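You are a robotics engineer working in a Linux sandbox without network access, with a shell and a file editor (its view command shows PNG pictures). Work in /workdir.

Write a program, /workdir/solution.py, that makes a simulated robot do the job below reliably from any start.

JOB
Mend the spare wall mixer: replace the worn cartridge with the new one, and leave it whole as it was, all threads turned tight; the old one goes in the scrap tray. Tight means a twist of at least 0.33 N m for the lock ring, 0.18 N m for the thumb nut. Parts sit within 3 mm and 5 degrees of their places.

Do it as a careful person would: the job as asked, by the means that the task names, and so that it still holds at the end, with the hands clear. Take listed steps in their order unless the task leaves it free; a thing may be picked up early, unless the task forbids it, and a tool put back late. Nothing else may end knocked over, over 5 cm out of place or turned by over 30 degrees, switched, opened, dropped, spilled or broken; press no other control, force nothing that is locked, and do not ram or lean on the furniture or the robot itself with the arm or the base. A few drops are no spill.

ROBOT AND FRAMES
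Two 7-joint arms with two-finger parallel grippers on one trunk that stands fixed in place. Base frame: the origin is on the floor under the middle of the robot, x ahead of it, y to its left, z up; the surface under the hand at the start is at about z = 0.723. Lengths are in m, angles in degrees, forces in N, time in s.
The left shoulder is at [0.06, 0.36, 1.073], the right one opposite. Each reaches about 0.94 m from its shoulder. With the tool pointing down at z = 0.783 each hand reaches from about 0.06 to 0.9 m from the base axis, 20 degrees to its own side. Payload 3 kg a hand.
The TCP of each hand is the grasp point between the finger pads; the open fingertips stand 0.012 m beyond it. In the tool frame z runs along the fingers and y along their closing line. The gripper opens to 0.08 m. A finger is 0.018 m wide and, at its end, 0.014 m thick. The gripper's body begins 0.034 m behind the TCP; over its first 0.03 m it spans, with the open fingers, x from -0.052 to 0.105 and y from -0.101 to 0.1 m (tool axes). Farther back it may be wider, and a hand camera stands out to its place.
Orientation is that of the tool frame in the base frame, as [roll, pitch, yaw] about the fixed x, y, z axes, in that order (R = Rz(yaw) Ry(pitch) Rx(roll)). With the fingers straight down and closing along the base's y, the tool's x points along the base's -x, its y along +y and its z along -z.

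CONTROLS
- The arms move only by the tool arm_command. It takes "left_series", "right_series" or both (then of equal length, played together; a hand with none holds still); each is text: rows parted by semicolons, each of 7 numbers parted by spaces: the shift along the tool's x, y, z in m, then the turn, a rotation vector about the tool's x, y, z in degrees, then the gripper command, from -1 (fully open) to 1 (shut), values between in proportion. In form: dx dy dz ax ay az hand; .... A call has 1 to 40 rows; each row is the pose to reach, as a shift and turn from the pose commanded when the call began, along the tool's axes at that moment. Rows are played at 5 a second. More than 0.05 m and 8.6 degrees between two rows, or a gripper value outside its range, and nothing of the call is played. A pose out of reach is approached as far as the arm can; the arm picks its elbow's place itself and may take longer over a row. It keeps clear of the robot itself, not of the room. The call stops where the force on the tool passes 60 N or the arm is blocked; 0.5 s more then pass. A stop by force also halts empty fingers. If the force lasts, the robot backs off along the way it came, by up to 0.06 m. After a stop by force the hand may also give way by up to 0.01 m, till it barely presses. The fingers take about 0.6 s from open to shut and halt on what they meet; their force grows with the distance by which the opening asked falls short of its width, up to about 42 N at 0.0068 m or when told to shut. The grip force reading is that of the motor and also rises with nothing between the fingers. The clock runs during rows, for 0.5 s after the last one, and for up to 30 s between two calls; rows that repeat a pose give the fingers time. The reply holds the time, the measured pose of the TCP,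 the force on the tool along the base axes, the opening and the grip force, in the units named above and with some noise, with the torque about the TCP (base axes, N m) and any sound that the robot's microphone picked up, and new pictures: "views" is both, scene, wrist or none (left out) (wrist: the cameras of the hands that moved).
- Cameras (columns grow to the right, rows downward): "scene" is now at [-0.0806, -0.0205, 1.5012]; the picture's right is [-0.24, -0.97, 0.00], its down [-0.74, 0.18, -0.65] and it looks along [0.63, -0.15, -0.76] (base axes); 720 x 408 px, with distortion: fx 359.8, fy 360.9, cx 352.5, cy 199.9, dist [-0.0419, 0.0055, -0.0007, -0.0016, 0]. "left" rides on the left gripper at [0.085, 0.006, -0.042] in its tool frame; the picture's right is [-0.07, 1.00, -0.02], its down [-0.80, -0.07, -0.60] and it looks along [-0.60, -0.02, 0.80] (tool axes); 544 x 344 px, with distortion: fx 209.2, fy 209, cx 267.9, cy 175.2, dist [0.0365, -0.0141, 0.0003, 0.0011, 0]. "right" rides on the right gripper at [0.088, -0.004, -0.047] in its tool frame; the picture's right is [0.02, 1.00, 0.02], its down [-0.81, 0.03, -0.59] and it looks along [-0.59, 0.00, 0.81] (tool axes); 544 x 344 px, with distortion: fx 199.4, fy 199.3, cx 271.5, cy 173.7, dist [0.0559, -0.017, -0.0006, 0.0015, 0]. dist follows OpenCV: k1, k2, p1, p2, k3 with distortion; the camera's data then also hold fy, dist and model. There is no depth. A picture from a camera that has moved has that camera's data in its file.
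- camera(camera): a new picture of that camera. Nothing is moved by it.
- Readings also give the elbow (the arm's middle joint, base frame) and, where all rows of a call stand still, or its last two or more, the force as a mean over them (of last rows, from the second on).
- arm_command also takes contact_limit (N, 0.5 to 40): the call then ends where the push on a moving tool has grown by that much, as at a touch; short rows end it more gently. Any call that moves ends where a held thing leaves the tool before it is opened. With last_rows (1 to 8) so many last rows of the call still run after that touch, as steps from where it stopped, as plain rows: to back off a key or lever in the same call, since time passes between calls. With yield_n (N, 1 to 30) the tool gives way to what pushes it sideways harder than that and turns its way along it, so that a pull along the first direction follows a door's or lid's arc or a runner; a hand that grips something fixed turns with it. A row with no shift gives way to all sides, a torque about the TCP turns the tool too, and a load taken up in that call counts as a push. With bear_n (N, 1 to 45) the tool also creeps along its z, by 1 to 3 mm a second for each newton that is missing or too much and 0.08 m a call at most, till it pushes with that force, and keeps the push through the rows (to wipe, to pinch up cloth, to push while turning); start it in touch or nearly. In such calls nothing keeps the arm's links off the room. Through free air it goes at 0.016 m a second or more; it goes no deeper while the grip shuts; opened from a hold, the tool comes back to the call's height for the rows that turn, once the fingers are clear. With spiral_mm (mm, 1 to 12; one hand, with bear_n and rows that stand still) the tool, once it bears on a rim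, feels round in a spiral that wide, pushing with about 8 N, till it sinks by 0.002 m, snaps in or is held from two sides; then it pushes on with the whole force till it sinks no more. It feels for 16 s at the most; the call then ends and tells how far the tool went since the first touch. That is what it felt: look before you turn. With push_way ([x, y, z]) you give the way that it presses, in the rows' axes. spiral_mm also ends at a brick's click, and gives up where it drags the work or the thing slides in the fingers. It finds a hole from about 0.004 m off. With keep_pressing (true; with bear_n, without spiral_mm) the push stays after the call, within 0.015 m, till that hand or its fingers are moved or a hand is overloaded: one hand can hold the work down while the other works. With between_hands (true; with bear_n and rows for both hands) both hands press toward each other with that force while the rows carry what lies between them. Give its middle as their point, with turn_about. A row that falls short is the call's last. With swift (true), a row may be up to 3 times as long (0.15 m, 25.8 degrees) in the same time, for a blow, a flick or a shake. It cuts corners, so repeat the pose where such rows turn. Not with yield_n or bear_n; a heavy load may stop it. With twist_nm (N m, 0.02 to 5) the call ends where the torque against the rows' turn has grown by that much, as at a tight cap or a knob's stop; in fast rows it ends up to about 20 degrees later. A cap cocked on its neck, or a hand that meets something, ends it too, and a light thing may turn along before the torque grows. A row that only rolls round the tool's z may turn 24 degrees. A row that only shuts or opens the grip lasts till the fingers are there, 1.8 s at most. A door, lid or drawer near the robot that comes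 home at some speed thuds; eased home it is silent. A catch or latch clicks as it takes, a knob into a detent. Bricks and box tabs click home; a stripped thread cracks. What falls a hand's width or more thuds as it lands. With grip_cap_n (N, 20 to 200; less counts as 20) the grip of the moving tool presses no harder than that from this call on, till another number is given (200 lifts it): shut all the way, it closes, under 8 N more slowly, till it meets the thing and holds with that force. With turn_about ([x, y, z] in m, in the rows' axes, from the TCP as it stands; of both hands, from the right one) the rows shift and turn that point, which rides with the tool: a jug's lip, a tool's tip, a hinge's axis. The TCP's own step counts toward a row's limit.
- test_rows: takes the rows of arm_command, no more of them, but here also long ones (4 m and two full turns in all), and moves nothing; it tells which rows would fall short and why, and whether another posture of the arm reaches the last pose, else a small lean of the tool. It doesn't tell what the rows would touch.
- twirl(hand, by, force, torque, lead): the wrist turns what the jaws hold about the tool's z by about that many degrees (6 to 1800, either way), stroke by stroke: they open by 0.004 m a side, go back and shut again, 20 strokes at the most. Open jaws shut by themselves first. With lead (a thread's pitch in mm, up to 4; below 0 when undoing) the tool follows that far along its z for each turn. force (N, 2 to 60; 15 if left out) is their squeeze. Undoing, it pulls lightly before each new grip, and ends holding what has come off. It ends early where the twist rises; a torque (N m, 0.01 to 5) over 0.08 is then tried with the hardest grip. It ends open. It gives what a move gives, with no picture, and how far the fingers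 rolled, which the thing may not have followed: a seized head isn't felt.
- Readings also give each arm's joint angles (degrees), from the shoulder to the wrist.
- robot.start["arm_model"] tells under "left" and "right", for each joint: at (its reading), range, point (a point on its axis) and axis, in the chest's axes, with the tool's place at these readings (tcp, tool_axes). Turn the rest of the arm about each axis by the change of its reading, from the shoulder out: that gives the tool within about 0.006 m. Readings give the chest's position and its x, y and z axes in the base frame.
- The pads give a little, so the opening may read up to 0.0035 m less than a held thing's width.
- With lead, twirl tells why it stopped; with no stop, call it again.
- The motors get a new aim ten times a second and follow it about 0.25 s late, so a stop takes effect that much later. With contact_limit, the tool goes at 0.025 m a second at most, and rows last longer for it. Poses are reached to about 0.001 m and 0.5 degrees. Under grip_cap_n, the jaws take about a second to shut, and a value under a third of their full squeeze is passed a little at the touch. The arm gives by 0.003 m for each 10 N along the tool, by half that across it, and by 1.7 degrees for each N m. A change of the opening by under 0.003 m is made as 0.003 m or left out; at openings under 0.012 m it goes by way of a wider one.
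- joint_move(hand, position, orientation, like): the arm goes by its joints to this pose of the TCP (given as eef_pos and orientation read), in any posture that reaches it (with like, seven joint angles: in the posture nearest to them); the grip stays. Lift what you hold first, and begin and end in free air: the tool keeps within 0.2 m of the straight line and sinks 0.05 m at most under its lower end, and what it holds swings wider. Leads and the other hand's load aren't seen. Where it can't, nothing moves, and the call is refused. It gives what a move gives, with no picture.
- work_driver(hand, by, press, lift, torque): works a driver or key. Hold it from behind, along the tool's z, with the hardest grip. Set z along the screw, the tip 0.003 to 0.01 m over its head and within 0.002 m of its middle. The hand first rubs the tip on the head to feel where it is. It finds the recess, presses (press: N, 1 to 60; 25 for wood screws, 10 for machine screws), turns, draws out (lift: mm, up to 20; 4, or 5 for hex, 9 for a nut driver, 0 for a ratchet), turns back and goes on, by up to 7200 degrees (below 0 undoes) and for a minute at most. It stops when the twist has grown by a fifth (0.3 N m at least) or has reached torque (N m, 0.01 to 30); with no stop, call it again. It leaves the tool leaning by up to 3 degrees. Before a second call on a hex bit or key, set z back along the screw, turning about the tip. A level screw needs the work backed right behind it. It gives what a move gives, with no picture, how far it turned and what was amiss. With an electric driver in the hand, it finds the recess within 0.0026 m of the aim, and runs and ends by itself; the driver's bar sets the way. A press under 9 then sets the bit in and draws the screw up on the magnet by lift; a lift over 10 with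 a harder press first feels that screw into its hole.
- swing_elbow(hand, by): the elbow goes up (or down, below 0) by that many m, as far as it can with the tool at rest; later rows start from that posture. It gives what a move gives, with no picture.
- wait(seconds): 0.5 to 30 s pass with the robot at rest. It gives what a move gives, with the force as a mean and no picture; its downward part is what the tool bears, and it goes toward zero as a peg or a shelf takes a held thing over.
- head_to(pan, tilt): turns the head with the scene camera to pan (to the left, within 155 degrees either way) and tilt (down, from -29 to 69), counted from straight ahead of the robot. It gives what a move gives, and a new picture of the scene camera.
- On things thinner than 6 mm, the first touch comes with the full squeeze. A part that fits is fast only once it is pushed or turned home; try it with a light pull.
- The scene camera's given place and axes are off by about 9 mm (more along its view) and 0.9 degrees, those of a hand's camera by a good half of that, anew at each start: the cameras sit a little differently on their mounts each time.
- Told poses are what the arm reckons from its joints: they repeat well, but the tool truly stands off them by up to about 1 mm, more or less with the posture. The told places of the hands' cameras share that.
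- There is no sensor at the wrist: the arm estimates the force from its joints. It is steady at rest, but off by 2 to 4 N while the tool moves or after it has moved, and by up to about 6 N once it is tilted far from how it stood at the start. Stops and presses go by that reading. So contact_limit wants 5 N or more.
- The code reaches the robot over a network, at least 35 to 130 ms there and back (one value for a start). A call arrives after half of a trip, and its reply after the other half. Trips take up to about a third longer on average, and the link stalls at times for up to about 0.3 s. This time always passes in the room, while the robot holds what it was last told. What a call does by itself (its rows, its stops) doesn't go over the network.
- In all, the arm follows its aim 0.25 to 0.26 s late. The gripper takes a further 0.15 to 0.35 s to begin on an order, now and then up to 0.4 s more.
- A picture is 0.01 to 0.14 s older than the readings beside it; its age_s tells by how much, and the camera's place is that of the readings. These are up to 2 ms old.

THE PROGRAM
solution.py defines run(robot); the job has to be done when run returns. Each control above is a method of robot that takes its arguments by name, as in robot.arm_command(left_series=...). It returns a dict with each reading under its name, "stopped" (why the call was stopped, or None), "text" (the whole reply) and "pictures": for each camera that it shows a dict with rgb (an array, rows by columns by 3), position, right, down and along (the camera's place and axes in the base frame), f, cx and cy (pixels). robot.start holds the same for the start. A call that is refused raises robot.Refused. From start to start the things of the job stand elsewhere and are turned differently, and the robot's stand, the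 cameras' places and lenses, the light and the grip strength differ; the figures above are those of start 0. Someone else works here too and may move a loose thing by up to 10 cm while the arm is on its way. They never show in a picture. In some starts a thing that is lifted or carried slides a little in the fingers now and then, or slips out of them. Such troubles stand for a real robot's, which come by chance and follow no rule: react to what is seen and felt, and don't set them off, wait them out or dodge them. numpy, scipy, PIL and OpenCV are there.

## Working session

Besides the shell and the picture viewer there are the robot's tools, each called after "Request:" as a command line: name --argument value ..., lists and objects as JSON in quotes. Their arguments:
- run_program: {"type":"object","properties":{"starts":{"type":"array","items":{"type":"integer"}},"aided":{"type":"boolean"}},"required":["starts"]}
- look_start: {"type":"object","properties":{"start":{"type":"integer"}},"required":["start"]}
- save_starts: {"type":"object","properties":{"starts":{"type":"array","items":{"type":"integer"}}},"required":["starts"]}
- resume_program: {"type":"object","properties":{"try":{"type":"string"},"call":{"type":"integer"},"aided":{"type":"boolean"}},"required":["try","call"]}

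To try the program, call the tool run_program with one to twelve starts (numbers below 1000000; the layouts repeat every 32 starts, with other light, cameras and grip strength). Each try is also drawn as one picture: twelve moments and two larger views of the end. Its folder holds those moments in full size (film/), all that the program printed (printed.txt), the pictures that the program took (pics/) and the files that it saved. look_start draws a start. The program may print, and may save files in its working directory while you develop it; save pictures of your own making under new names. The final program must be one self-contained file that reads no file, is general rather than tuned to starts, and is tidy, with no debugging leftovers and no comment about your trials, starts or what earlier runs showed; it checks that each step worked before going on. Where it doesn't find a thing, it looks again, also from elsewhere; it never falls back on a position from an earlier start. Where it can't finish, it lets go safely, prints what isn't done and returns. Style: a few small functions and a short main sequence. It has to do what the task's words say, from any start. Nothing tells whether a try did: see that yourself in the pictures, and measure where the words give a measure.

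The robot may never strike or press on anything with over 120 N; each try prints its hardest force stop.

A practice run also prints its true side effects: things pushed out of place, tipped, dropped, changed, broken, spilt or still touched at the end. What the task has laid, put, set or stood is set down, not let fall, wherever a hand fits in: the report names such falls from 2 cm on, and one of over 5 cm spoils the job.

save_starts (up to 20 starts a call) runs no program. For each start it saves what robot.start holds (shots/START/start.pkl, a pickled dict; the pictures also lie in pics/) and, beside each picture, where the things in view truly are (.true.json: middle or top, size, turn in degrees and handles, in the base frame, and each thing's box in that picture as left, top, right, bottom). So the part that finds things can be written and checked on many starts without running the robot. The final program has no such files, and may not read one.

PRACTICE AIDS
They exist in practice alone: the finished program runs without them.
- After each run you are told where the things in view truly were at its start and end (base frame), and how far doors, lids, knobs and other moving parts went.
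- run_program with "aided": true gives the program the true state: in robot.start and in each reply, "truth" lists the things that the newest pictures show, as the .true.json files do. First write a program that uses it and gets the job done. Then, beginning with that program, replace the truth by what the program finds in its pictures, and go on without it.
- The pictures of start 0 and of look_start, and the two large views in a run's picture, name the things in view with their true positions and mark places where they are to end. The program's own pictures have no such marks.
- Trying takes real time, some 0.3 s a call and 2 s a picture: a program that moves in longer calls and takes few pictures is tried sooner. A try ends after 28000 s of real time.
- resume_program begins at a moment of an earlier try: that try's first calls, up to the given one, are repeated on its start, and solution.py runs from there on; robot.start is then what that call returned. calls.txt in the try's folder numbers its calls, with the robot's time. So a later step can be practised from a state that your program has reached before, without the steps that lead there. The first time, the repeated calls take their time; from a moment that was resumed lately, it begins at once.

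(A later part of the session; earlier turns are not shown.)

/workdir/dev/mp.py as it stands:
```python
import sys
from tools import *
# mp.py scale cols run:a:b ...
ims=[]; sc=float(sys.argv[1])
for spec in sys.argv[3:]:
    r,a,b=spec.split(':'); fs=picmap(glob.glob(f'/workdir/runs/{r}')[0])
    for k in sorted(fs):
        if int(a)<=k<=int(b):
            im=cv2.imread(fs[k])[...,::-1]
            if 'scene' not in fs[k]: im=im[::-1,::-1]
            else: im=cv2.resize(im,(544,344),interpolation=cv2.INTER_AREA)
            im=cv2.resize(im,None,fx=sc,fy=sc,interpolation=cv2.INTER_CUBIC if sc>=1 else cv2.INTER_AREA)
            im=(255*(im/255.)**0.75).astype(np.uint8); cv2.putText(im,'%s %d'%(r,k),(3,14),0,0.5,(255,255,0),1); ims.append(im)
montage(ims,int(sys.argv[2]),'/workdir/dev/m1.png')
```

```bash
cd /workdir && W=150 dev/drops 029
```

```text
== 029_start0
81 ** DROP thumb nut [-72. -0.7 128.8 0.1 -8.2 -3. ]
752  thumb nut [-162.9 -21.1 12. 108.2 90. 0. ] tilt 90 TRUE@752 [-165.2 -13.5 -1.5] yaw 107 tilt 89 
851 ** DROP lock ring [-78.5 0.8 40. 0.1 -1.9 1.1]
868  lock ring [-74. 2.8 -0.4 5.9 0. 0. ] tilt 0 TRUE@868 [-74.4 2.9 -0.5] yaw -156 tilt 0 
1059 ** DROP lock ring [-124.9 -26.5 33.9 0.5 8.2 0.1]
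1077  lock ring [-144.8 -34. -0.5 5.9 0. 0. ] tilt 0 TRUE@1077 [-145.1 -34.3 -0.8] yaw 25 tilt 0 
1087 . {} z 59.5 open 32.4 F [0.8, -0.4, 0.5] the held thing left the tool; 
1103  lock ring [-145.8 -33.5 -0.7 5.9 0. 0. ] tilt 0 TRUE@1103 [-146.2 -33.4 -0.8] yaw 22 tilt 0 
1283 ** DROP thumb nut [-190.4 2.7 85.9 -68.4 88. 8.4]
1338  thumb nut [-274.2 149.2 -0.1 5.9 0. 0. ] tilt 0 TRUE@1338 [-274.3 149.6 -0.6] yaw -169 tilt 0 
1347 . {} z 83.7 open 0.0 F [-0.1, -0.1, 0.2] the held thing left the tool; 
1364  thumb nut [-171.5 38. 0.2 5.9 0. 0. ] tilt 0 TRUE@1364 [-171.3 37.6 -0.6] yaw -173 tilt 0 
== 029_start1
183 ** DROP cover sleeve [-192.9 -37.9 15.1 -0. -3.2 0. ]
198  cover sleeve [-186.9 -35.4 -0.5 11.7 0. 0. ] tilt 0 TRUE@198 [-186.9 -35.3 -0.7] yaw 5 tilt 0 (3s)
310 ** DROP new cartridge [-138. -149.5 43.4 -23.1 0.5 -4.6]
337  new cartridge [-195.9 -96. 23.3 -45.1 75.1 180. ] tilt 105 TRUE@337 [-222.7 -69.3 -14.7] yaw -45 tilt 105 (4s)
527 ** DROP cover sleeve [-63.9 0.5 95. -0.4 -2.2 0.9]
560  cover sleeve [-244.5 -2.4 -0.5 11.7 0. 0. ] tilt 0 TRUE@560 [-244. -2.2 -0.8] yaw -22 tilt 0 
609 ** DROP lever [-60.7 112.6 115. -0.3 6.3 0.3]
627  lever [-76.3 134.9 0.3 15.9 0. 0. ] tilt 0 TRUE@627 [-112.8 124.3 -0.3] yaw 16 tilt 0 (11s)
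645 ** DROP thumb nut [-145. 94.7 26.3 -4.1 -4.7 4.3]
666  lever [-76.4 135.1 0.4 15.5 0. 0. ] tilt 0 TRUE@666 [-112.8 124.3 -0.3] yaw 16 tilt 0 (5s)
716 ** DROP lever [-111.7 44.3 15. 3.7 -2.7 0.1]
739  lever [-110.6 40.5 -0.1 -0.6 0. 0. ] tilt 0 TRUE@739 [-148.7 41.3 -0.3] yaw -1 tilt 0 (18s)
== 029_start15
73 ** DROP thumb nut [-41.2 0.7 145.1 -0.2 3.6 0.7]
411 !! search the thumb nut is nowhere to be seen
== 029_start17
113 ** DROP lever [-15.1 -2. 156.8 0.2 1.2 -4.2]
230  lever [-317.6 -4.2 -0. 128.9 0. 0. ] tilt 0 TRUE@230 [-295.1 -32.6 -0.2] yaw 129 tilt 0 (16s)
253 ** DROP cover sleeve [-28.6 187.4 15.4 0.1 7.1 1.3]
268  cover sleeve [-32.9 188.5 -0.6 10.3 0. 0. ] tilt 0 TRUE@268 [-33.3 188.6 -0.2] yaw -1 tilt 0 
299 ** DROP lock ring [-133.7 101.3 33.3 0. 0.1 2.6]
442  lock ring [-53.9 94.2 33.2 -179.5 85.3 -180. ] tilt 95 TRUE@442 [-125.9 99.7 -3.2] yaw -94 tilt 27 
558 ** DROP worn cartridge [-49.1 -2.7 90.1 -7.8 -4.1 -1.3]
601  worn cartridge [-24.8 -44.8 30.5 -162.2 90. 0. ] tilt 90 TRUE@601 [-61.5 -54.3 9.8] yaw 18 tilt 91 (4s)
== 029_start19
77 ** DROP thumb nut [-142.5 75.5 82.9 0.2 19. -0.1]
112  thumb nut [-178.4 144.2 12.1 122.3 90. 0. ] tilt 90 TRUE@112 [-184.3 152.5 -1.6] yaw 31 tilt 86 
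129 ** DROP lever [-2.6 -0.3 151.4 -0.1 -1.1 1. ]
171  lever [-205.7 7.9 0.3 170.4 0. 0. ] tilt 0 TRUE@171 [-172.9 2.7 -0.6] yaw 170 tilt 0 (17s)
268 . {25} z 157.4 open 3.8 F [0.1, -1.4, 1.5] the held thing left the tool; 
281  lock ring [-0.6 -0.1 79.3 0. 0.8 -0.2] tilt 1 TRUE@281 [-0.9 0.1 78.4] yaw -31 tilt 0 
336 ** DROP worn cartridge [-62.6 -1.3 31.1 3.8 1.9 -2.1]
389  worn cartridge [-101.8 56.1 12.3 -174.9 90. 0. ] tilt 90 TRUE@389 [-138.7 54.7 -7.6] yaw 4 tilt 90 
436 ** DROP new cartridge [-121.2 -3.5 16.6 0.4 12.1 1.2]
454  new cartridge [-121.8 -3.2 1.7 4.8 0. 0. ] tilt 0 TRUE@454 [-123.9 -3.4 -0.6] yaw 3 tilt 0 
518 ** DROP lock ring [-136.5 -69.8 35.6 0. 0.1 -2.5]
690  lock ring [-54.3 97.5 22.1 0.5 72.1 -0. ] tilt 72 TRUE@690 [-133.5 -66.6 -0.7] yaw -28 tilt 35 
== 029_start2
86 ** DROP thumb nut [-107.7 -0.8 128.5 0.2 0.5 -1.7]
119  thumb nut [-101.5 -45.6 11.2 89.4 90. 0. ] tilt 90 TRUE@119 [-101.7 -37.3 -6.5] yaw 86 tilt 88 
361 ** DROP new cartridge [-13.7 -1. 97.8 0.2 -5.8 -1.4]
404 !! search the new cartridge is nowhere to be seen
== 029_start22
180 ** DROP lever [-87.7 0.4 70.7 -0. 2.5 1.4]
197  lever [-88.2 13.7 -0.2 16.7 0. 0. ] tilt 0 TRUE@197 [-122.3 2.5 0.4] yaw 17 tilt 0 (18s)
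244 ** DROP cover sleeve [-25.9 -1.8 154.6 -0.1 3. -1.8]
597 !! search the cover sleeve is nowhere to be seen
== 029_start24
145 ** DROP lever [-88.8 56.1 33.2 0.3 5. 1.9]
168  lever [-84.8 50.1 -0.4 3.1 0. 0. ] tilt 0 TRUE@168 [-118.4 47.7 -1.1] yaw 4 tilt 0 (17s)
484 ** DROP cover sleeve [-59.7 1.1 85. 0. 0.7 2.1]
537  cover sleeve [-126.4 26.5 25.7 141.5 90. 0. ] tilt 90 TRUE@537 [-138.3 37.3 -5.9] yaw 142 tilt 90 
612 ** DROP lever [-20.8 217. 14.8 1.9 -3.4 2.1]
627  lever [-22. 213.1 0.5 -1.3 0. 0. ] tilt 0 TRUE@627 [-55.7 213.9 -0.6] yaw -2 tilt 0 (18s)
682 ** DROP thumb nut [-140.6 83.3 73.5 0. -4.1 0.1]
725  thumb nut [-86.1 46. 11.2 -104.6 90. 0. ] tilt 90 TRUE@725 [-88.3 37.8 -6. ] yaw -110 tilt 88 
== 029_start7
111 ** DROP lever [-91.5 0.8 66.9 -0.1 -2.4 2.6]
144  lever [-90.6 -38.8 -0. -34.7 0. 0. ] tilt 0 TRUE@144 [-119.2 -19.3 0. ] yaw -35 tilt 0 (18s)
187 ** DROP cover sleeve [-42.4 -0.1 152.3 0. 1. 0.4]
379  cover sleeve [-272. -102.6 -0.3 5.1 0. 0. ] tilt 0 TRUE@379 [-272.4 -102.3 0. ] yaw -151 tilt 0 
413 ** DROP lock ring [-40. 1.2 120.2 0.1 -3.5 1.3]
450  lock ring [-195.8 46.6 27. 131. 3.6 -180. ] tilt 176 TRUE@450 [-195.3 45.2 0. ] yaw -26 tilt 180 
636 ** DROP lock ring [-52.2 155.6 31.9 0.3 -4.1 2.2]
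656  lock ring [-49.7 158. -0.6 5.1 0. 0. ] tilt 0 TRUE@656 [-50.2 157.8 0.2] yaw 78 tilt 0 
== 029_start8
160 ** DROP cover sleeve [-159.2 136.1 35. 0.1 2.5 1.5]
175  cover sleeve [-172.4 142.9 -0.4 14.6 0. 0. ] tilt 0 TRUE@175 [-171.7 143.4 2.2] yaw -30 tilt 0 (3s)
288 ** DROP worn cartridge [-80.8 -2.6 16.3 2.1 -9.9 -1.5]
309  worn cartridge [-91. -3.2 1. 3. 0. 0. ] tilt 0 TRUE@309 [-92.2 -3.3 2.2] yaw 4 tilt 0 (4s)
479 ** DROP cover sleeve [-118.4 26.8 34.8 -0.5 -2.9 -1.3]
497  cover sleeve [-110.1 24.5 0.1 14.6 0. 0. ] tilt 0 TRUE@497 [-110.1 24.9 2.8] yaw -33 tilt 0 
547 ** DROP lever [-138.3 -47.1 15.1 0.6 -3.7 -1.1]
571  lever [-139.2 -43.5 -0.5 -0.5 0. 0. ] tilt 0 TRUE@571 [-177.2 -43.7 2.2] yaw -0 tilt 0 (17s)
```

```bash
cd /workdir && W=160 dev/lg 029_start0 78 200 | grep -v "{12}" | head -70
```

```text
 78 211.6 . {10} z 147.8 open 21.6 F [0.3, 1.1, -0.4] 
 79 212.7 . {25} z 153.8 open 21.6 F [-0.4, 0.7, -0.4] 
 79 212.7 set_down [-140. 80. 0. 0. 0. 0.]
 81 216.1 ** SLID thumb nut [-0.5 -0.8 0.3 0. 8. ] open 21.6
 81 216.1 ** DROP thumb nut [-72. -0.7 128.8 0.1 -8.2 -3. ]
 83 219.0 . wait {'seconds': 1} z 356.8 open 79.9 F [-2.0, 2.4, 1.5] 
 83 219.0 !! set_down (forced)
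 83 219.0 !! park (forced)
 83 219.0 !! take_off (forced)
 85 221.3 . {6} z 139.8 open 39.6 F [0.0, 1.4, 0.4] 
 89 227.0 take_off thumb nut
 102 246.8 FIT thumb nut x3 0.08 at [-68.7 -6.2 -9.3 -36.9 14.9 -27.7] tilt 31 TRUE@102 [-73. -1. 109.5] yaw 140 tilt 4 
 102 246.8 measure -> False 
 102 246.8 search thumb nut
 118 269.1 FIT thumb nut x3 0.22 at [-60.1 -81.8 16.3 151.6 90. 0. ] tilt 90 TRUE@118 [-73. -1. 109.5] yaw 139 tilt 4 
 118 269.1 FIT thumb nut x3 0.16 at [-70.6 -46.9 11.2 -24.6 90. 0. ] tilt 90 TRUE@118 [-73. -1. 109.5] yaw 139 tilt 4 
 118 269.1 FIT thumb nut x3 0.23 at [-61.4 -83.9 21. 149.2 89.4 -0. ] tilt 89 TRUE@118 [-73. -1. 109.5] yaw 139 tilt 4 
 118 269.1 measure -> False 
 128 289.0 FIT thumb nut x3 0.22 at [-60.9 -83.4 15.2 154.1 90. 0. ] tilt 90 TRUE@128 [-73. -1. 109.5] yaw 139 tilt 4 
 128 289.0 FIT thumb nut x3 0.15 at [-65.6 -80.1 19.1 -174.1 0. -180. ] tilt 180 TRUE@128 [-73. -1. 109.5] yaw 139 tilt 4 
 128 289.0 FIT thumb nut x3 0.22 at [-60.8 -83. 16. 153.8 89.7 -0. ] tilt 90 TRUE@128 [-73. -1. 109.5] yaw 139 tilt 4 
 128 289.0 measure -> False 
 138 306.8 FIT thumb nut x3 0.14 at [-67.4 -80.6 -2.1 5.9 0. 0. ] tilt 0 TRUE@138 [-73. -1. 109.5] yaw 139 tilt 4 
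 138 306.8 FIT thumb nut x3 0.18 at [-55.7 -77.3 11.4 -175.3 90. 0. ] tilt 90 TRUE@138 [-73. -1. 109.5] yaw 139 tilt 4 
 138 306.8 FIT thumb nut x3 0.12 at [-64.8 -77.9 18.8 -174.1 0. -180. ] tilt 180 TRUE@138 [-73. -1. 109.5] yaw 139 tilt 4 
 138 306.8 FIT thumb nut x3 0.23 at [-54.7 -76.6 5.5 -179.6 77.8 0. ] tilt 78 TRUE@138 [-73. -1. 109.5] yaw 139 tilt 4 
 138 306.8 measure -> False 
 150 326.9 FIT thumb nut x3 0.14 at [-41.2 -0. 15.8 -103.5 -3.7 -180. ] tilt 176 TRUE@150 [-73. -1. 109.5] yaw 139 tilt 4 
 150 326.9 measure -> False 
 164 351.7 FIT thumb nut x3 0.19 at [-72.4 -68. 12.7 -30. 90. 0. ] tilt 90 TRUE@164 [-73.1 0. 109.5] yaw 137 tilt 4 
 164 351.7 FIT thumb nut x3 0.14 at [-64.3 -84.4 17.8 -174.1 0. -180. ] tilt 180 TRUE@164 [-73.1 0. 109.5] yaw 137 tilt 4 
 164 351.7 FIT thumb nut x3 0.26 at [-77.2 -76.5 21.5 -29. 89.8 -0. ] tilt 90 TRUE@164 [-73.1 0. 109.5] yaw 137 tilt 4 
 164 351.7 measure -> False 
 174 370.0 FIT thumb nut x3 0.09 at [-44.4 -0.2 24.6 -96.5 56.6 -0. ] tilt 57 TRUE@174 [-73.1 0. 109.5] yaw 137 tilt 4 
 174 370.0 measure -> False 
 186 389.3 FIT thumb nut x3 0.20 at [-387.1 -51.7 6.9 123.4 89.6 180. ] tilt 90 TRUE@186 [-73.1 0. 109.5] yaw 137 tilt 4 
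 186 389.3 measure -> False 
 196 407.7 FIT thumb nut x3 0.08 at [-393.4 -5.9 1.9 101.7 41.4 -0. ] tilt 41 TRUE@196 [-73.1 0. 109.5] yaw 137 tilt 4 
 196 407.7 measure -> False 
```

```bash
cd /workdir && W=160 dev/lg 029_start0 700 1404 | grep -v "{12}\|twirl\|FIT\|{6}\|fit_mixer\|{10}" | head -130
```

```text
 702 1296.8 measure -> False 
 702 1296.8 search thumb nut
 715 1315.2 measure -> False 
 721 1328.9 ** MOVED thumb nut since 720 [0.576, 0.058, 0.843] 35.0 -> [0.481, 0.053, 0.735] 11.0 89 hand [574.8 0.7 864.2]
 728 1336.6 measure -> False 
 738 1354.6 measure -> False 
 752 1377.4 measure -> MEASURED thumb nut [-162.9 -21.1 12. 108.2 90. 0. ] tilt 90 TRUE@752 [-165.2 -13.5 -1.5] yaw 107 tilt 89 
 752 1377.4 take_off lever
 760 1393.6 measure -> MEASURED lever [0.8 -0.1 104.9 -0.5 -3.6 -0. ] tilt 4 TRUE@760 [-33.9 0.1 99.5] yaw -0 tilt 4 (5s)
 760 1393.6 park lever
 760 1393.6 choose_grip -> left [0. -0. 121.4 -0.5 0. 0. ] w 26.2 
 768 1409.3 grasp -> opening 25.2 
 769 1411.7 . {25} z 157.4 open 25.2 F [1.2, -0.9, -0.6] 
 769 1411.7 set_down [-140. 80. 0. 0. 0. 0.]
 772 1421.7 ** SLID mixer lever [-0.2 0.8 1.7 0. -3. ] open 25.2
 785 1442.3 measure -> MEASURED lever [-140.4 80.2 -0.3 -0.4 0. 0. ] tilt 0 TRUE@785 [-174.8 80. -0.5] yaw -0 tilt 0 (6s)
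 785 1442.3 take_off cover sleeve
 795 1465.8 measure -> MEASURED cover sleeve [1. -0.7 70.7 0. -0.8 -0.4] tilt 1 TRUE@795 [0.3 -0.4 70.5] yaw 1 tilt 0 
 795 1465.8 park cover sleeve
 795 1465.8 choose_grip -> left [0. -0. 101.9 0. 0. 0. ] w 49.9 
 803 1476.9 grasp -> opening 49.7 
 804 1481.2 . {25} z 171.7 open 49.7 F [1.0, -0.2, 0.1] 
 804 1481.2 set_down [-0. 240. 0. 0. 0. 0.]
 821 1517.8 measure -> MEASURED cover sleeve [0.7 240.4 -0. 5.9 0. 0. ] tilt 0 TRUE@821 [0.6 240.9 0.5] yaw 1 tilt 0 
 821 1517.8 take_off lock ring
 829 1533.0 measure -> MEASURED lock ring [0.1 -0.3 73.3 0. 0. -0. ] tilt 0 TRUE@829 [0.3 -0.4 73.5] yaw -155 tilt 0 
 829 1533.0 park lock ring
 829 1533.0 choose_grip -> left [0. -0. 101.9 0. 0. 0. ] w 41.6 
 837 1543.9 grasp -> opening 41.8 
 849 1642.6 . {25} z 165.6 open 41.4 F [0.3, 0.4, -1.4] 
 849 1642.6 set_down [-120. 200. 0. 0. 0. 0.]
 851 1647.5 ** DROP lock ring [-78.5 0.8 40. 0.1 -1.9 1.1]
 853 1650.6 . wait {'seconds': 1} z 355.5 open 79.9 F [-1.1, 1.7, 1.4] 
 853 1650.6 !! set_down (forced)
 853 1650.6 !! park (forced)
 853 1650.6 !! take_off (forced)
 859 1658.6 take_off lock ring
 868 1674.0 measure -> MEASURED lock ring [-74. 2.8 -0.4 5.9 0. 0. ] tilt 0 TRUE@868 [-74.4 2.9 -0.5] yaw -156 tilt 0 
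 868 1674.0 park lock ring
 868 1674.0 choose_grip -> None 
 868 1674.0 choose_grip -> None 
 868 1674.0 choose_grip -> None 
 868 1674.0 choose_grip -> None 
 868 1674.0 choose_grip -> None 
 868 1674.0 choose_grip -> None 
 868 1674.0 choose_grip -> None 
 868 1674.0 choose_grip -> None 
 868 1674.0 clear_around lock ring
 868 1674.0 rake_out lock ring
 868 1674.0 clear_around lock ring
 877 1691.9 measure -> MEASURED new cartridge [-91.5 -73.1 1. -83. 0. 0. ] tilt 0 TRUE@877 [-91.9 -71.3 0.5] yaw -82 tilt 0 
 877 1691.9 choose_grip -> left [-91.5 -73.1 56.8 7. 0. 0. ] w 8.1 
 888 1708.1 grasp -> opening 7.9 
 888 1708.1 set_down [-120. 180. 0. 0. 0. 0.]
 910 1744.0 measure -> MEASURED lock ring [-74.2 2.7 -0.5 5.9 0. 0. ] tilt 0 TRUE@910 [-74.4 2.9 -0.5] yaw -156 tilt 0 
 910 1744.0 park lock ring
 910 1744.0 choose_grip -> left [-74.2 2.7 26.3 180. 30. 0. ] w 41.6 
 921 1764.3 grasp -> opening 41.8 
 921 1764.3 set_down [-160. -120. 0. 180. 0. 0.]
 937 1795.4 measure -> MEASURED lock ring [-161.1 -120.5 -0.3 5.9 0. 0. ] tilt 0 TRUE@937 [-161.2 -120.6 -0.5] yaw 24 tilt 0 
 937 1795.4 scrap worn cartridge
 940 1799.2 spot_tray -> [609.9 -296.1 723.5 -5.4] true [[0.615, -0.297, 0.737], -96.0] 
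 947 1811.7 measure -> MEASURED worn cartridge [-0. 0.1 62.7 -0.7 -0.1 0.4] tilt 0 TRUE@947 [-1.7 -0.6 61.5] yaw -0 tilt 0 
 947 1811.7 choose_grip -> left [0. -0. 121.5 -0.7 -30. 0. ] w 8.1 
 955 1823.8 grasp -> opening 7.9 
 965 1832.4 push 121.7 -2,1,-5 | 124.9 -2,1,-6 | 126.3 -2,1,-8 | 130.3 -1,1,-4 | 132.9 -1,1,-5 | 136.7 -1,1,0 | 138.7 -1,1,-0 | 141.6 -1,1,0 | 143.9 -1,1,1 | 14
 966 1833.2 . {25} z 146.1 open 7.9 F [-1.0, 1.3, 0.2] 
 966 1833.2 set_down [-1.2 -347.5 4. -29.6 0. 0. ]
 967 1837.5 ** SLID worn cartridge [-1.3 -0. -1.4 -0.4 0. ] open 7.6
 978 1859.6 spot_tray -> [609.6 -296.5 723.5 -5.7] true [[0.615, -0.297, 0.737], -96.0] 
 986 1880.1 measure -> MEASURED worn cartridge [-0.4 -347.9 5.5 149.3 0. 0. ] tilt 0 TRUE@986 [-2.1 -347.5 4.5] yaw -29 tilt 0 
 986 1880.1 fit new cartridge
 994 1898.5 measure -> MEASURED new cartridge [-119.2 179.7 0.8 -2.6 0. 0. ] tilt 0 TRUE@994 [-120.8 180.1 0.5] yaw -0 tilt 0 
 994 1898.5 choose_grip -> left [-119.2 179.7 56.6 -2.6 0. 0. ] w 8.1 
1002 1909.9 grasp -> opening 7.9 
1002 1909.9 insert new cartridge
1009 1924.9 . {7} z 129.2 open 7.9 F [0.5, -1.2, 0.8] TOUCH
1026 1939.3 push 129.2 -1,-1,5 | 128.3 0,-1,9 | 125.2 -0,-1,9 | 123.8 -0,-1,10 | 122.9 -1,0,13 | 120.6 -1,0,13 | 118.3 -1,0,13 | 117.9 -4,1,20 | 117.9 -2,-2,22 
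1039 1959.1 measure -> MEASURED new cartridge [0.1 -0.1 62.1 -0.6 0.5 0.1] tilt 0 TRUE@1039 [-0.8 -0.3 61.2] yaw -0 tilt 0 
1039 1959.1 fit lock ring
1048 1976.5 measure -> MEASURED lock ring [-161. -120.1 -0.6 5.9 0. 0. ] tilt 0 TRUE@1048 [-161.4 -120.4 -0.8] yaw 24 tilt 0 
1048 1976.5 choose_grip -> left [-161. -120.1 23.2 0. 0. 0. ] w 41.6 
1057 1988.5 grasp -> opening 41.8 
1057 1988.5 insert lock ring
1059 1992.8 ** SLID lock ring [0.2 -0.1 0.7 0. 8. ] open 41.8
1059 1992.8 ** DROP lock ring [-124.9 -26.5 33.9 0.5 8.2 0.1]
1060 1994.0 ** MOVED thumb nut since 1059 [0.481, 0.053, 0.735] 11.0 -> [0.459, 0.055, 0.735] 65.0 87 hand [523.3 35.9 781.4]
1061 1995.6 . wait {'seconds': 1} z 355.0 open 79.9 F [-1.4, 1.1, 0.2] 
1061 1995.6 !! insert (forced)
1061 1995.6 !! fit (forced)
1067 2003.4 fit lock ring
1077 2020.5 measure -> MEASURED lock ring [-144.8 -34. -0.5 5.9 0. 0. ] tilt 0 TRUE@1077 [-145.1 -34.3 -0.8] yaw 25 tilt 0 
1077 2020.5 choose_grip -> left [-144.8 -34. 23.2 -15. 0. 0. ] w 41.6 
1086 2032.6 grasp -> opening 42.5 
1086 2032.6 insert lock ring
1087 2033.8 . {} z 59.5 open 32.4 F [0.8, -0.4, 0.5] the held thing left the tool; 
1087 2033.8 !! insert the part slipped out of the fingers
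1087 2033.8 !! fit the part slipped out of the fingers
1093 2042.0 fit lock ring
1103 2059.1 measure -> MEASURED lock ring [-145.8 -33.5 -0.7 5.9 0. 0. ] tilt 0 TRUE@1103 [-146.2 -33.4 -0.8] yaw 22 tilt 0 
1103 2059.1 choose_grip -> left [-145.8 -33.5 23.1 -30. 0. 0. ] w 41.6 
1112 2071.4 grasp -> opening 42.1 
1112 2071.4 insert lock ring
1119 2089.4 . {7} z 101.2 open 41.8 F [-0.7, -4.3, 0.4] TOUCH
1124 2094.7 push 100.7 -2,-4,5 | 100.7 -5,-1,11 | 100.7 -1,-2,1
1155 2222.3 measure -> MEASURED lock ring [-0.4 -0.1 72. 0. 0.7 0.2] tilt 1 TRUE@1155 [0.3 -0.4 72.1] yaw 150 tilt 0 
1155 2222.3 fit cover sleeve
1164 2239.1 measure -> MEASURED cover sleeve [0.7 240.5 -0.4 5.9 0. 0. ] tilt 0 TRUE@1164 [0.6 240.9 0.1] yaw 1 tilt 0 
1164 2239.1 choose_grip -> left [0.7 240.5 30.6 0. 0. 0. ] w 49.9 
1173 2249.8 grasp -> opening 49.7 
1173 2249.8 insert cover sleeve
1181 2274.4 . {7} z 101.3 open 49.7 F [0.0, -0.1, 0.0] TOUCH
1194 2294.6 measure -> MEASURED cover sleeve [1.2 -0.4 70.4 -0. -1. -0.4] tilt 1 TRUE@1194 [0.3 0.2 70.3] yaw 1 tilt 0 
1194 2294.6 fit lever
1203 2312.5 measure -> MEASURED lever [-140.9 80.7 -0.3 -0.5 0. 0. ] tilt 0 TRUE@1203 [-174.8 80.7 -0.7] yaw -0 tilt 0 (5s)
1203 2312.5 choose_grip -> left [-140.9 80.7 16.3 -0.5 0. 0. ] w 26.2 
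1212 2327.0 grasp -> opening 25.2 
1212 2327.0 insert lever
1219 2342.3 . {7} z 121.0 open 25.2 F [0.6, 0.0, 0.9] TOUCH
1232 2362.3 measure -> MEASURED lever [1.1 -0.1 104.8 0.3 -2.6 -1. ] tilt 3 TRUE@1232 [-33.6 -0.5 100.4] yaw -0 tilt 3 (5s)
1232 2362.3 fit thumb nut
1244 2385.8 measure -> MEASURED thumb nut [-196.6 -15.4 11.7 11. 90. 0. ] tilt 90 TRUE@1244 [-188.1 -13.4 -0.6] yaw -168 tilt 86 
1244 2385.8 tip_over thumb nut
1244 2385.8 choose_grip -> None 
1244 2385.8 choose_grip -> None 
1244 2385.8 choose_grip -> None 
1244 2385.8 choose_grip -> None 
1244 2385.8 choose_grip -> None 
1244 2385.8 choose_grip -> None 
1244 2385.8 choose_grip -> None 
```

```bash
cd /workdir && grep -B6 "steps farther" runs/029_start0/log.txt runs/029_start15/log.txt | cut -c1-200 | head -30; W=170 dev/lg 029_start0 1244 1350 | grep -v "{12}\|twirl\|FIT\|{6}\|fit_mixer\|{10}\|-> None" ; echo; W=170 dev/lg 029_start17 299 470 | grep "FIT\|MEAS\|search"; echo; W=170 dev/lg 029_start19 518 700 | grep "FIT\|MEAS\|search"
```

```text
1244 2385.8 measure -> MEASURED thumb nut [-196.6 -15.4 11.7 11. 90. 0. ] tilt 90 TRUE@1244 [-188.1 -13.4 -0.6] yaw -168 tilt 86 
1244 2385.8 tip_over thumb nut
1244 2385.8 choose_grip -> left [-188.5 -13.8 19. 11. 0. 0. ] w 23.5 
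1253 2399.1 !! grasp the jaws did not close on the thumb nut
1253 2399.1 !! tip_over the jaws did not close on the thumb nut
1253 2399.1 !! fit the jaws did not close on the thumb nut
1259 2406.7 fit thumb nut
1269 2422.6 measure -> MEASURED thumb nut [-189.8 -2.8 11.3 -79.7 85.3 -0. ] tilt 85 TRUE@1269 [-188.3 -11.4 -0.6] yaw -169 tilt 86 
1269 2422.6 tip_over thumb nut
1269 2422.6 choose_grip -> left [-188.3 -10.9 18.6 -79.7 0. 0. ] w 23.5 
1281 2439.9 grasp -> opening 22.3 
1281 2439.9 set_down [-208.7 119.3 11.7 4.4 85.3 0. ]
1283 2443.0 ** SLID thumb nut [0. 0.6 -0.1 1.6 3. ] open 22.3
1283 2443.0 ** DROP thumb nut [-190.4 2.7 85.9 -68.4 88. 8.4]
1285 2446.2 . wait {'seconds': 1} z 355.2 open 79.9 F [-1.0, 3.1, 0.6] 
1285 2446.2 !! set_down (forced)
1285 2446.2 !! tip_over (forced)
1285 2446.2 !! fit (forced)
1291 2453.8 fit thumb nut
1301 2469.2 measure -> False 
1301 2469.2 search thumb nut
1305 2477.7 ** MOVED thumb nut since 1304 [0.438, 0.198, 0.732] 95.0 -> [0.389, 0.226, 0.732] 95.0 0 hand [438.9 199.9 833.3]
1312 2487.9 measure -> False 
1319 2501.3 measure -> False 
1326 2514.5 measure -> False 
1338 2535.4 measure -> MEASURED thumb nut [-274.2 149.2 -0.1 5.9 0. 0. ] tilt 0 TRUE@1338 [-274.3 149.6 -0.6] yaw -169 tilt 0 
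1338 2535.4 choose_grip -> left [-274.2 149.2 16.5 0. 0. 0. ] w 23.2 
1346 2545.8 grasp -> opening 22.3 
1346 2545.8 insert thumb nut
1347 2550.7 . {} z 83.7 open 0.0 F [-0.1, -0.1, 0.2] the held thing left the tool; 
1347 2550.7 !! insert the part slipped out of the fingers
1347 2550.7 !! fit the part slipped out of the fingers

 314 901.2 FIT lock ring x3 0.12 at [-123.7 103. -3.5 10.3 0. 0. ] tilt 0 TRUE@314 [-125.9 99.7 -3.2] yaw -94 tilt 27 
 314 901.2 FIT lock ring x3 0.19 at [-123.8 85.8 21.7 95.7 90. 0. ] tilt 90 TRUE@314 [-125.9 99.7 -3.2] yaw -94 tilt 27 
 314 901.2 FIT lock ring x3 0.12 at [-123.3 102.8 24.4 -169.7 0. 180. ] tilt 180 TRUE@314 [-125.9 99.7 -3.2] yaw -94 tilt 27 
 314 901.2 FIT lock ring x3 0.21 at [-123.8 86.6 21.4 95.7 86.2 0. ] tilt 86 TRUE@314 [-125.9 99.7 -3.2] yaw -94 tilt 27 
 314 901.2 search lock ring
 327 923.9 FIT lock ring x3 0.16 at [85.5 -27.2 35. -89.2 69.8 180. ] tilt 110 TRUE@326 [-125.9 99.7 -3.2] yaw -94 tilt 27 
 337 941.6 FIT lock ring x3 0.16 at [85.9 -11. 25.3 -91.3 88.2 0. ] tilt 88 TRUE@336 [-125.9 99.7 -3.2] yaw -94 tilt 27 
 351 962.3 FIT lock ring x3 0.11 at [-26.7 74.6 44.9 -157.4 -14.3 -180. ] tilt 166 TRUE@351 [-125.9 99.7 -3.2] yaw -94 tilt 27 
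 369 987.9 FIT lock ring x3 0.23 at [-54.4 -65.8 39.1 0.4 90. 0. ] tilt 90 TRUE@368 [-125.9 99.7 -3.2] yaw -94 tilt 27 
 369 987.9 FIT lock ring x3 0.23 at [-54.4 -43.7 36.6 0.2 90. 0. ] tilt 90 TRUE@368 [-125.9 99.7 -3.2] yaw -94 tilt 27 
 369 987.9 FIT lock ring x3 0.24 at [-54.5 -66.1 38.6 179.9 89.1 -180. ] tilt 91 TRUE@368 [-125.9 99.7 -3.2] yaw -94 tilt 27 
 379 1006.9 FIT lock ring x3 0.15 at [-123.1 104.4 2. 10.3 0. 0. ] tilt 0 TRUE@379 [-125.9 99.7 -3.2] yaw -94 tilt 27 
 379 1006.9 FIT lock ring x3 0.18 at [-140.7 95.4 18.1 10.2 90. 0. ] tilt 90 TRUE@379 [-125.9 99.7 -3.2] yaw -94 tilt 27 
 379 1006.9 FIT lock ring x3 0.13 at [-123.5 104.8 27.6 -169.7 0. 180. ] tilt 180 TRUE@379 [-125.9 99.7 -3.2] yaw -94 tilt 27 
 379 1006.9 FIT lock ring x3 0.12 at [-124.2 89.1 28.7 -169.7 0. 180. ] tilt 180 TRUE@379 [-125.9 99.7 -3.2] yaw -94 tilt 27 
 379 1006.9 FIT lock ring x3 0.19 at [-140.3 95.2 17.8 11.2 88.4 -0. ] tilt 88 TRUE@379 [-125.9 99.7 -3.2] yaw -94 tilt 27 
 389 1025.8 FIT lock ring x3 0.14 at [-123.7 104.3 -0.3 10.3 0. 0. ] tilt 0 TRUE@389 [-125.9 99.7 -3.2] yaw -94 tilt 27 
 389 1025.8 FIT lock ring x3 0.18 at [-125.1 111.9 20.7 -91.7 90. 0. ] tilt 90 TRUE@389 [-125.9 99.7 -3.2] yaw -94 tilt 27 
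 389 1025.8 FIT lock ring x3 0.13 at [-123.4 104.6 27.5 -169.7 0. 180. ] tilt 180 TRUE@389 [-125.9 99.7 -3.2] yaw -94 tilt 27 
 389 1025.8 FIT lock ring x3 0.19 at [-125.1 112.5 20. -91.3 86.4 -0. ] tilt 86 TRUE@389 [-125.9 99.7 -3.2] yaw -94 tilt 27 
 407 1054.0 FIT lock ring x3 0.20 at [-0.8 146.7 32.4 -89.3 55.2 -0. ] tilt 55 TRUE@407 [-125.9 99.7 -3.2] yaw -94 tilt 27 
 420 1074.8 FIT lock ring x3 0.15 at [-123.2 104.1 2.5 10.3 0. 0. ] tilt 0 TRUE@420 [-125.9 99.7 -3.2] yaw -94 tilt 27 
 420 1074.8 FIT lock ring x3 0.16 at [-141.4 94.8 18.7 12.3 90. 0. ] tilt 90 TRUE@420 [-125.9 99.7 -3.2] yaw -94 tilt 27 
 420 1074.8 FIT lock ring x3 0.12 at [-123.8 105.1 27.7 -169.7 0. 180. ] tilt 180 TRUE@420 [-125.9 99.7 -3.2] yaw -94 tilt 27 
 420 1074.8 FIT lock ring x3 0.17 at [-141. 94.8 16.4 11.4 83.4 0. ] tilt 83 TRUE@420 [-125.9 99.7 -3.2] yaw -94 tilt 27 
 427 1089.3 FIT lock ring x3 0.16 at [-123.3 104.3 2.5 10.3 0. 0. ] tilt 0 TRUE@427 [-125.9 99.7 -3.2] yaw -94 tilt 27 
 427 1089.3 FIT lock ring x3 0.16 at [-142.4 95.5 19.2 9.6 90. 0. ] tilt 90 TRUE@427 [-125.9 99.7 -3.2] yaw -94 tilt 27 
 427 1089.3 FIT lock ring x3 0.12 at [-123.4 104.5 27.8 -169.7 0. 180. ] tilt 180 TRUE@427 [-125.9 99.7 -3.2] yaw -94 tilt 27 
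 427 1089.3 FIT lock ring x3 0.18 at [-143.9 98. 19.8 -0.6 87.2 0. ] tilt 87 TRUE@427 [-125.9 99.7 -3.2] yaw -94 tilt 27 
 442 1115.1 FIT lock ring x3 0.21 at [-53. 92.2 35. -3. 90. 0. ] tilt 90 TRUE@442 [-125.9 99.7 -3.2] yaw -94 tilt 27 
 442 1115.1 FIT lock ring x3 0.17 at [-24.9 121.1 37.9 -178.9 90. 0. ] tilt 90 TRUE@442 [-125.9 99.7 -3.2] yaw -94 tilt 27 
 442 1115.1 FIT lock ring x3 0.35 at [-53.9 94.2 33.2 -179.5 85.3 -180. ] tilt 95 TRUE@442 [-125.9 99.7 -3.2] yaw -94 tilt 27 
 442 1115.1 measure -> MEASURED lock ring [-53.9 94.2 33.2 -179.5 85.3 -180. ] tilt 95 TRUE@442 [-125.9 99.7 -3.2] yaw -94 tilt 27 
 460 1145.6 FIT lock ring x3 0.20 at [-53.1 89.8 35.6 -2.4 90. 0. ] tilt 90 TRUE@460 [-125.9 99.7 -3.2] yaw -94 tilt 27 
 460 1145.6 FIT lock ring x3 0.16 at [-52.8 107.6 31.3 4. 90. 0. ] tilt 90 TRUE@460 [-125.9 99.7 -3.2] yaw -94 tilt 27 
 460 1145.6 FIT lock ring x3 0.35 at [-54.2 91.4 34. -179.5 86.4 180. ] tilt 94 TRUE@460 [-125.9 99.7 -3.2] yaw -94 tilt 27 
 460 1145.6 measure -> MEASURED lock ring [-54.2 91.4 34. -179.5 86.4 180. ] tilt 94 TRUE@460 [-125.9 99.7 -3.2] yaw -94 tilt 27 

 533 1107.4 FIT lock ring x3 0.17 at [-134.2 -71.1 -1.8 14.3 0. 0. ] tilt 0 TRUE@533 [-133.5 -66.6 -0.7] yaw -28 tilt 35 
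 533 1107.4 FIT lock ring x3 0.19 at [-117.9 -71.2 20.5 168.4 90. 0. ] tilt 90 TRUE@533 [-133.5 -66.6 -0.7] yaw -28 tilt 35 
 533 1107.4 FIT lock ring x3 0.14 at [-134.4 -70.8 24.8 -165.7 0. -180. ] tilt 180 TRUE@533 [-133.5 -66.6 -0.7] yaw -28 tilt 35 
 533 1107.4 FIT lock ring x3 0.18 at [-122.6 -69.2 13. 164.1 89.7 -0. ] tilt 90 TRUE@533 [-133.5 -66.6 -0.7] yaw -28 tilt 35 
 533 1107.4 search lock ring
 545 1128.5 FIT lock ring x3 0.17 at [-54. 87.3 40.6 0.2 90. 0. ] tilt 90 TRUE@544 [-133.5 -66.6 -0.7] yaw -28 tilt 35 
 545 1128.5 FIT lock ring x3 0.13 at [-52.4 112.9 37.5 2.9 90. 0. ] tilt 90 TRUE@544 [-133.5 -66.6 -0.7] yaw -28 tilt 35 
 545 1128.5 FIT lock ring x3 0.37 at [-59.3 92.6 32.7 -1.3 66.5 0. ] tilt 66 TRUE@544 [-133.5 -66.6 -0.7] yaw -28 tilt 35 
 557 1150.4 FIT lock ring x3 0.16 at [-134.9 -71.5 -3.3 14.3 0. 0. ] tilt 0 TRUE@557 [-133.5 -66.6 -0.7] yaw -28 tilt 35 
 557 1150.4 FIT lock ring x3 0.18 at [-126.5 -80.7 22. 118.8 90. 0. ] tilt 90 TRUE@557 [-133.5 -66.6 -0.7] yaw -28 tilt 35 
 557 1150.4 FIT lock ring x3 0.14 at [-135. -71.8 23. -165.7 0. -180. ] tilt 180 TRUE@557 [-133.5 -66.6 -0.7] yaw -28 tilt 35 
 557 1150.4 FIT lock ring x3 0.19 at [-126.9 -80.4 22. 117.7 88.7 0. ] tilt 89 TRUE@557 [-133.5 -66.6 -0.7] yaw -28 tilt 35 
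 565 1167.0 FIT lock ring x3 0.16 at [-135.4 -71.7 -4.3 14.3 0. 0. ] tilt 0 TRUE@565 [-133.5 -66.6 -0.7] yaw -28 tilt 35 
 565 1167.0 FIT lock ring x3 0.19 at [-126.8 -80.8 22.2 117.3 90. 0. ] tilt 90 TRUE@565 [-133.5 -66.6 -0.7] yaw -28 tilt 35 
 565 1167.0 FIT lock ring x3 0.15 at [-135.1 -71.7 22.1 -165.7 0. -180. ] tilt 180 TRUE@565 [-133.5 -66.6 -0.7] yaw -28 tilt 35 
 565 1167.0 FIT lock ring x3 0.20 at [-127. -80.9 21.9 116.9 89.2 0. ] tilt 89 TRUE@565 [-133.5 -66.6 -0.7] yaw -28 tilt 35 
 577 1188.3 FIT lock ring x3 0.18 at [-134.8 -71.8 -4. 14.3 0. 0. ] tilt 0 TRUE@577 [-133.5 -66.6 -0.7] yaw -28 tilt 35 
 577 1188.3 FIT lock ring x3 0.20 at [-118. -71.6 21.4 168.4 90. 0. ] tilt 90 TRUE@577 [-133.5 -66.6 -0.7] yaw -28 tilt 35 
 577 1188.3 FIT lock ring x3 0.15 at [-135.1 -71.6 22.9 -165.7 0. -180. ] tilt 180 TRUE@577 [-133.5 -66.6 -0.7] yaw -28 tilt 35 
 577 1188.3 FIT lock ring x3 0.20 at [-117.9 -71.6 21.5 -11.7 89.7 180. ] tilt 90 TRUE@577 [-133.5 -66.6 -0.7] yaw -28 tilt 35 
 593 1213.7 FIT lock ring x3 0.15 at [-130.6 -61.2 2.8 14.3 0. 0. ] tilt 0 TRUE@593 [-133.5 -66.6 -0.7] yaw -28 tilt 35 
 593 1213.7 FIT lock ring x3 0.19 at [-126.8 -81. 22.2 117.3 90. 0. ] tilt 90 TRUE@593 [-133.5 -66.6 -0.7] yaw -28 tilt 35 
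 593 1213.7 FIT lock ring x3 0.15 at [-131.3 -62.2 26.3 -165.7 0. -180. ] tilt 180 TRUE@593 [-133.5 -66.6 -0.7] yaw -28 tilt 35 
 593 1213.7 FIT lock ring x3 0.21 at [-125.8 -81. 21.8 122.6 89.1 0. ] tilt 89 TRUE@593 [-133.5 -66.6 -0.7] yaw -28 tilt 35 
 608 1236.9 FIT lock ring x3 0.14 at [-134.7 -71. -2.4 14.3 0. 0. ] tilt 0 TRUE@608 [-133.5 -66.6 -0.7] yaw -28 tilt 35 
 608 1236.9 FIT lock ring x3 0.18 at [-126.6 -81.1 22. 118.1 90. 0. ] tilt 90 TRUE@608 [-133.5 -66.6 -0.7] yaw -28 tilt 35 
 608 1236.9 FIT lock ring x3 0.12 at [-134.5 -71.9 23.5 -165.7 0. -180. ] tilt 180 TRUE@608 [-133.5 -66.6 -0.7] yaw -28 tilt 35 
 608 1236.9 FIT lock ring x3 0.18 at [-126.9 -80.5 22.1 116.8 88.4 -0. ] tilt 88 TRUE@608 [-133.5 -66.6 -0.7] yaw -28 tilt 35 
 620 1260.0 FIT lock ring x3 0.16 at [-135.3 -70.3 -1.9 14.3 0. 0. ] tilt 0 TRUE@620 [-133.5 -66.6 -0.7] yaw -28 tilt 35 
 620 1260.0 FIT lock ring x3 0.20 at [-117.8 -70.3 21.1 171.7 90. 0. ] tilt 90 TRUE@620 [-133.5 -66.6 -0.7] yaw -28 tilt 35 
 620 1260.0 FIT lock ring x3 0.14 at [-135.2 -70.3 24.8 -165.7 0. -180. ] tilt 180 TRUE@620 [-133.5 -66.6 -0.7] yaw -28 tilt 35 
 620 1260.0 FIT lock ring x3 0.20 at [-117.7 -70.2 21.3 -7.6 89.1 180. ] tilt 91 TRUE@620 [-133.5 -66.6 -0.7] yaw -28 tilt 35 
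 627 1275.2 FIT lock ring x3 0.15 at [-135.3 -70.9 -2.2 14.3 0. 0. ] tilt 0 TRUE@627 [-133.5 -66.6 -0.7] yaw -28 tilt 35 
 627 1275.2 FIT lock ring x3 0.20 at [-118. -69.8 21.2 174.2 90. 0. ] tilt 90 TRUE@627 [-133.5 -66.6 -0.7] yaw -28 tilt 35 
 627 1275.2 FIT lock ring x3 0.14 at [-134.3 -74.6 24.4 -165.7 0. -180. ] tilt 180 TRUE@627 [-133.5 -66.6 -0.7] yaw -28 tilt 35 
 627 1275.2 FIT lock ring x3 0.19 at [-122.8 -70.5 14. 164.7 89.9 -0. ] tilt 90 TRUE@627 [-133.5 -66.6 -0.7] yaw -28 tilt 35 
 638 1294.7 FIT lock ring x3 0.16 at [-54.3 89.6 39.1 -3.8 90. 0. ] tilt 90 TRUE@637 [-133.5 -66.6 -0.7] yaw -28 tilt 35 
 638 1294.7 FIT lock ring x3 0.11 at [-40.7 100.7 23.1 159.7 90. 0. ] tilt 90 TRUE@637 [-133.5 -66.6 -0.7] yaw -28 tilt 35 
 638 1294.7 FIT lock ring x3 0.40 at [-54.7 93.4 22. 0.6 65.2 0. ] tilt 65 TRUE@637 [-133.5 -66.6 -0.7] yaw -28 tilt 35 
 654 1322.2 FIT lock ring x3 0.22 at [-19.7 23.6 19.1 14.3 0. 0. ] tilt 0 TRUE@653 [-133.5 -66.6 -0.7] yaw -28 tilt 35 
 654 1322.2 FIT lock ring x3 0.15 at [-30.2 33.5 12.4 14.3 0. 0. ] tilt 0 TRUE@653 [-133.5 -66.6 -0.7] yaw -28 tilt 35 
 654 1322.2 FIT lock ring x3 0.20 at [-56. 40.5 38.4 4.6 90. 0. ] tilt 90 TRUE@653 [-133.5 -66.6 -0.7] yaw -28 tilt 35 
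 654 1322.2 FIT lock ring x3 0.16 at [-53.6 25. 36.7 0.5 90. 0. ] tilt 90 TRUE@653 [-133.5 -66.6 -0.7] yaw -28 tilt 35 
 654 1322.2 FIT lock ring x3 0.18 at [-19.6 23.5 45.7 -165.7 0. -180. ] tilt 180 TRUE@653 [-133.5 -66.6 -0.7] yaw -28 tilt 35 
 654 1322.2 FIT lock ring x3 0.12 at [-30.8 39.5 39.7 -165.7 0. -180. ] tilt 180 TRUE@653 [-133.5 -66.6 -0.7] yaw -28 tilt 35 
 654 1322.2 FIT lock ring x3 0.25 at [-19.3 22.5 19.1 13.3 -0.5 -2.3] tilt 2 TRUE@653 [-133.5 -66.6 -0.7] yaw -28 tilt 35 
 663 1343.2 FIT lock ring x3 0.16 at [-134.4 -70.9 -1.2 14.3 0. 0. ] tilt 0 TRUE@663 [-133.5 -66.6 -0.7] yaw -28 tilt 35 
 663 1343.2 FIT lock ring x3 0.20 at [-118.5 -74.2 20.1 162.6 90. 0. ] tilt 90 TRUE@663 [-133.5 -66.6 -0.7] yaw -28 tilt 35 
 663 1343.2 FIT lock ring x3 0.13 at [-137. -70. 27.7 -165.7 0. -180. ] tilt 180 TRUE@663 [-133.5 -66.6 -0.7] yaw -28 tilt 35 
 663 1343.2 FIT lock ring x3 0.20 at [-118.4 -74.7 19.4 162.2 88.3 -0. ] tilt 88 TRUE@663 [-133.5 -66.6 -0.7] yaw -28 tilt 35 
 675 1366.0 FIT lock ring x3 0.19 at [-19.8 23.9 20. 14.3 0. 0. ] tilt 0 TRUE@674 [-133.5 -66.6 -0.7] yaw -28 tilt 35 
 675 1366.0 FIT lock ring x3 0.14 at [-30.5 34. 13. 14.3 0. 0. ] tilt 0 TRUE@674 [-133.5 -66.6 -0.7] yaw -28 tilt 35 
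 675 1366.0 FIT lock ring x3 0.20 at [-55.9 40.7 38.9 5.2 90. 0. ] tilt 90 TRUE@674 [-133.5 -66.6 -0.7] yaw -28 tilt 35 
 675 1366.0 FIT lock ring x3 0.15 at [-53.6 22.7 37.9 -3.3 90. 0. ] tilt 90 TRUE@674 [-133.5 -66.6 -0.7] yaw -28 tilt 35 
 675 1366.0 FIT lock ring x3 0.15 at [-19.9 23.9 46.6 -165.7 0. -180. ] tilt 180 TRUE@674 [-133.5 -66.6 -0.7] yaw -28 tilt 35 
 675 1366.0 FIT lock ring x3 0.14 at [-30.7 36.4 40. -165.7 0. -180. ] tilt 180 TRUE@674 [-133.5 -66.6 -0.7] yaw -28 tilt 35 
 675 1366.0 FIT lock ring x3 0.41 at [-55.1 33.9 30. 0.3 77.9 -0. ] tilt 78 TRUE@674 [-133.5 -66.6 -0.7] yaw -28 tilt 35 
 690 1394.4 FIT lock ring x3 0.17 at [-59.1 15.7 41.2 5.2 90. 0. ] tilt 90 TRUE@690 [-133.5 -66.6 -0.7] yaw -28 tilt 35 
 690 1394.4 FIT lock ring x3 0.17 at [-63.1 48.9 32.4 -5.9 90. 0. ] tilt 90 TRUE@690 [-133.5 -66.6 -0.7] yaw -28 tilt 35 
 690 1394.4 FIT lock ring x3 0.45 at [-54.3 97.5 22.1 0.5 72.1 -0. ] tilt 72 TRUE@690 [-133.5 -66.6 -0.7] yaw -28 tilt 35 
 690 1394.4 measure -> MEASURED lock ring [-54.3 97.5 22.1 0.5 72.1 -0. ] tilt 72 TRUE@690 [-133.5 -66.6 -0.7] yaw -28 tilt 35 
```

```bash
cd /workdir/dev && python3 mp.py 0.8 4 029_start2:368:392 029_start17:306:320 029_start19:525:540 && echo ok
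```

```text
ok
```

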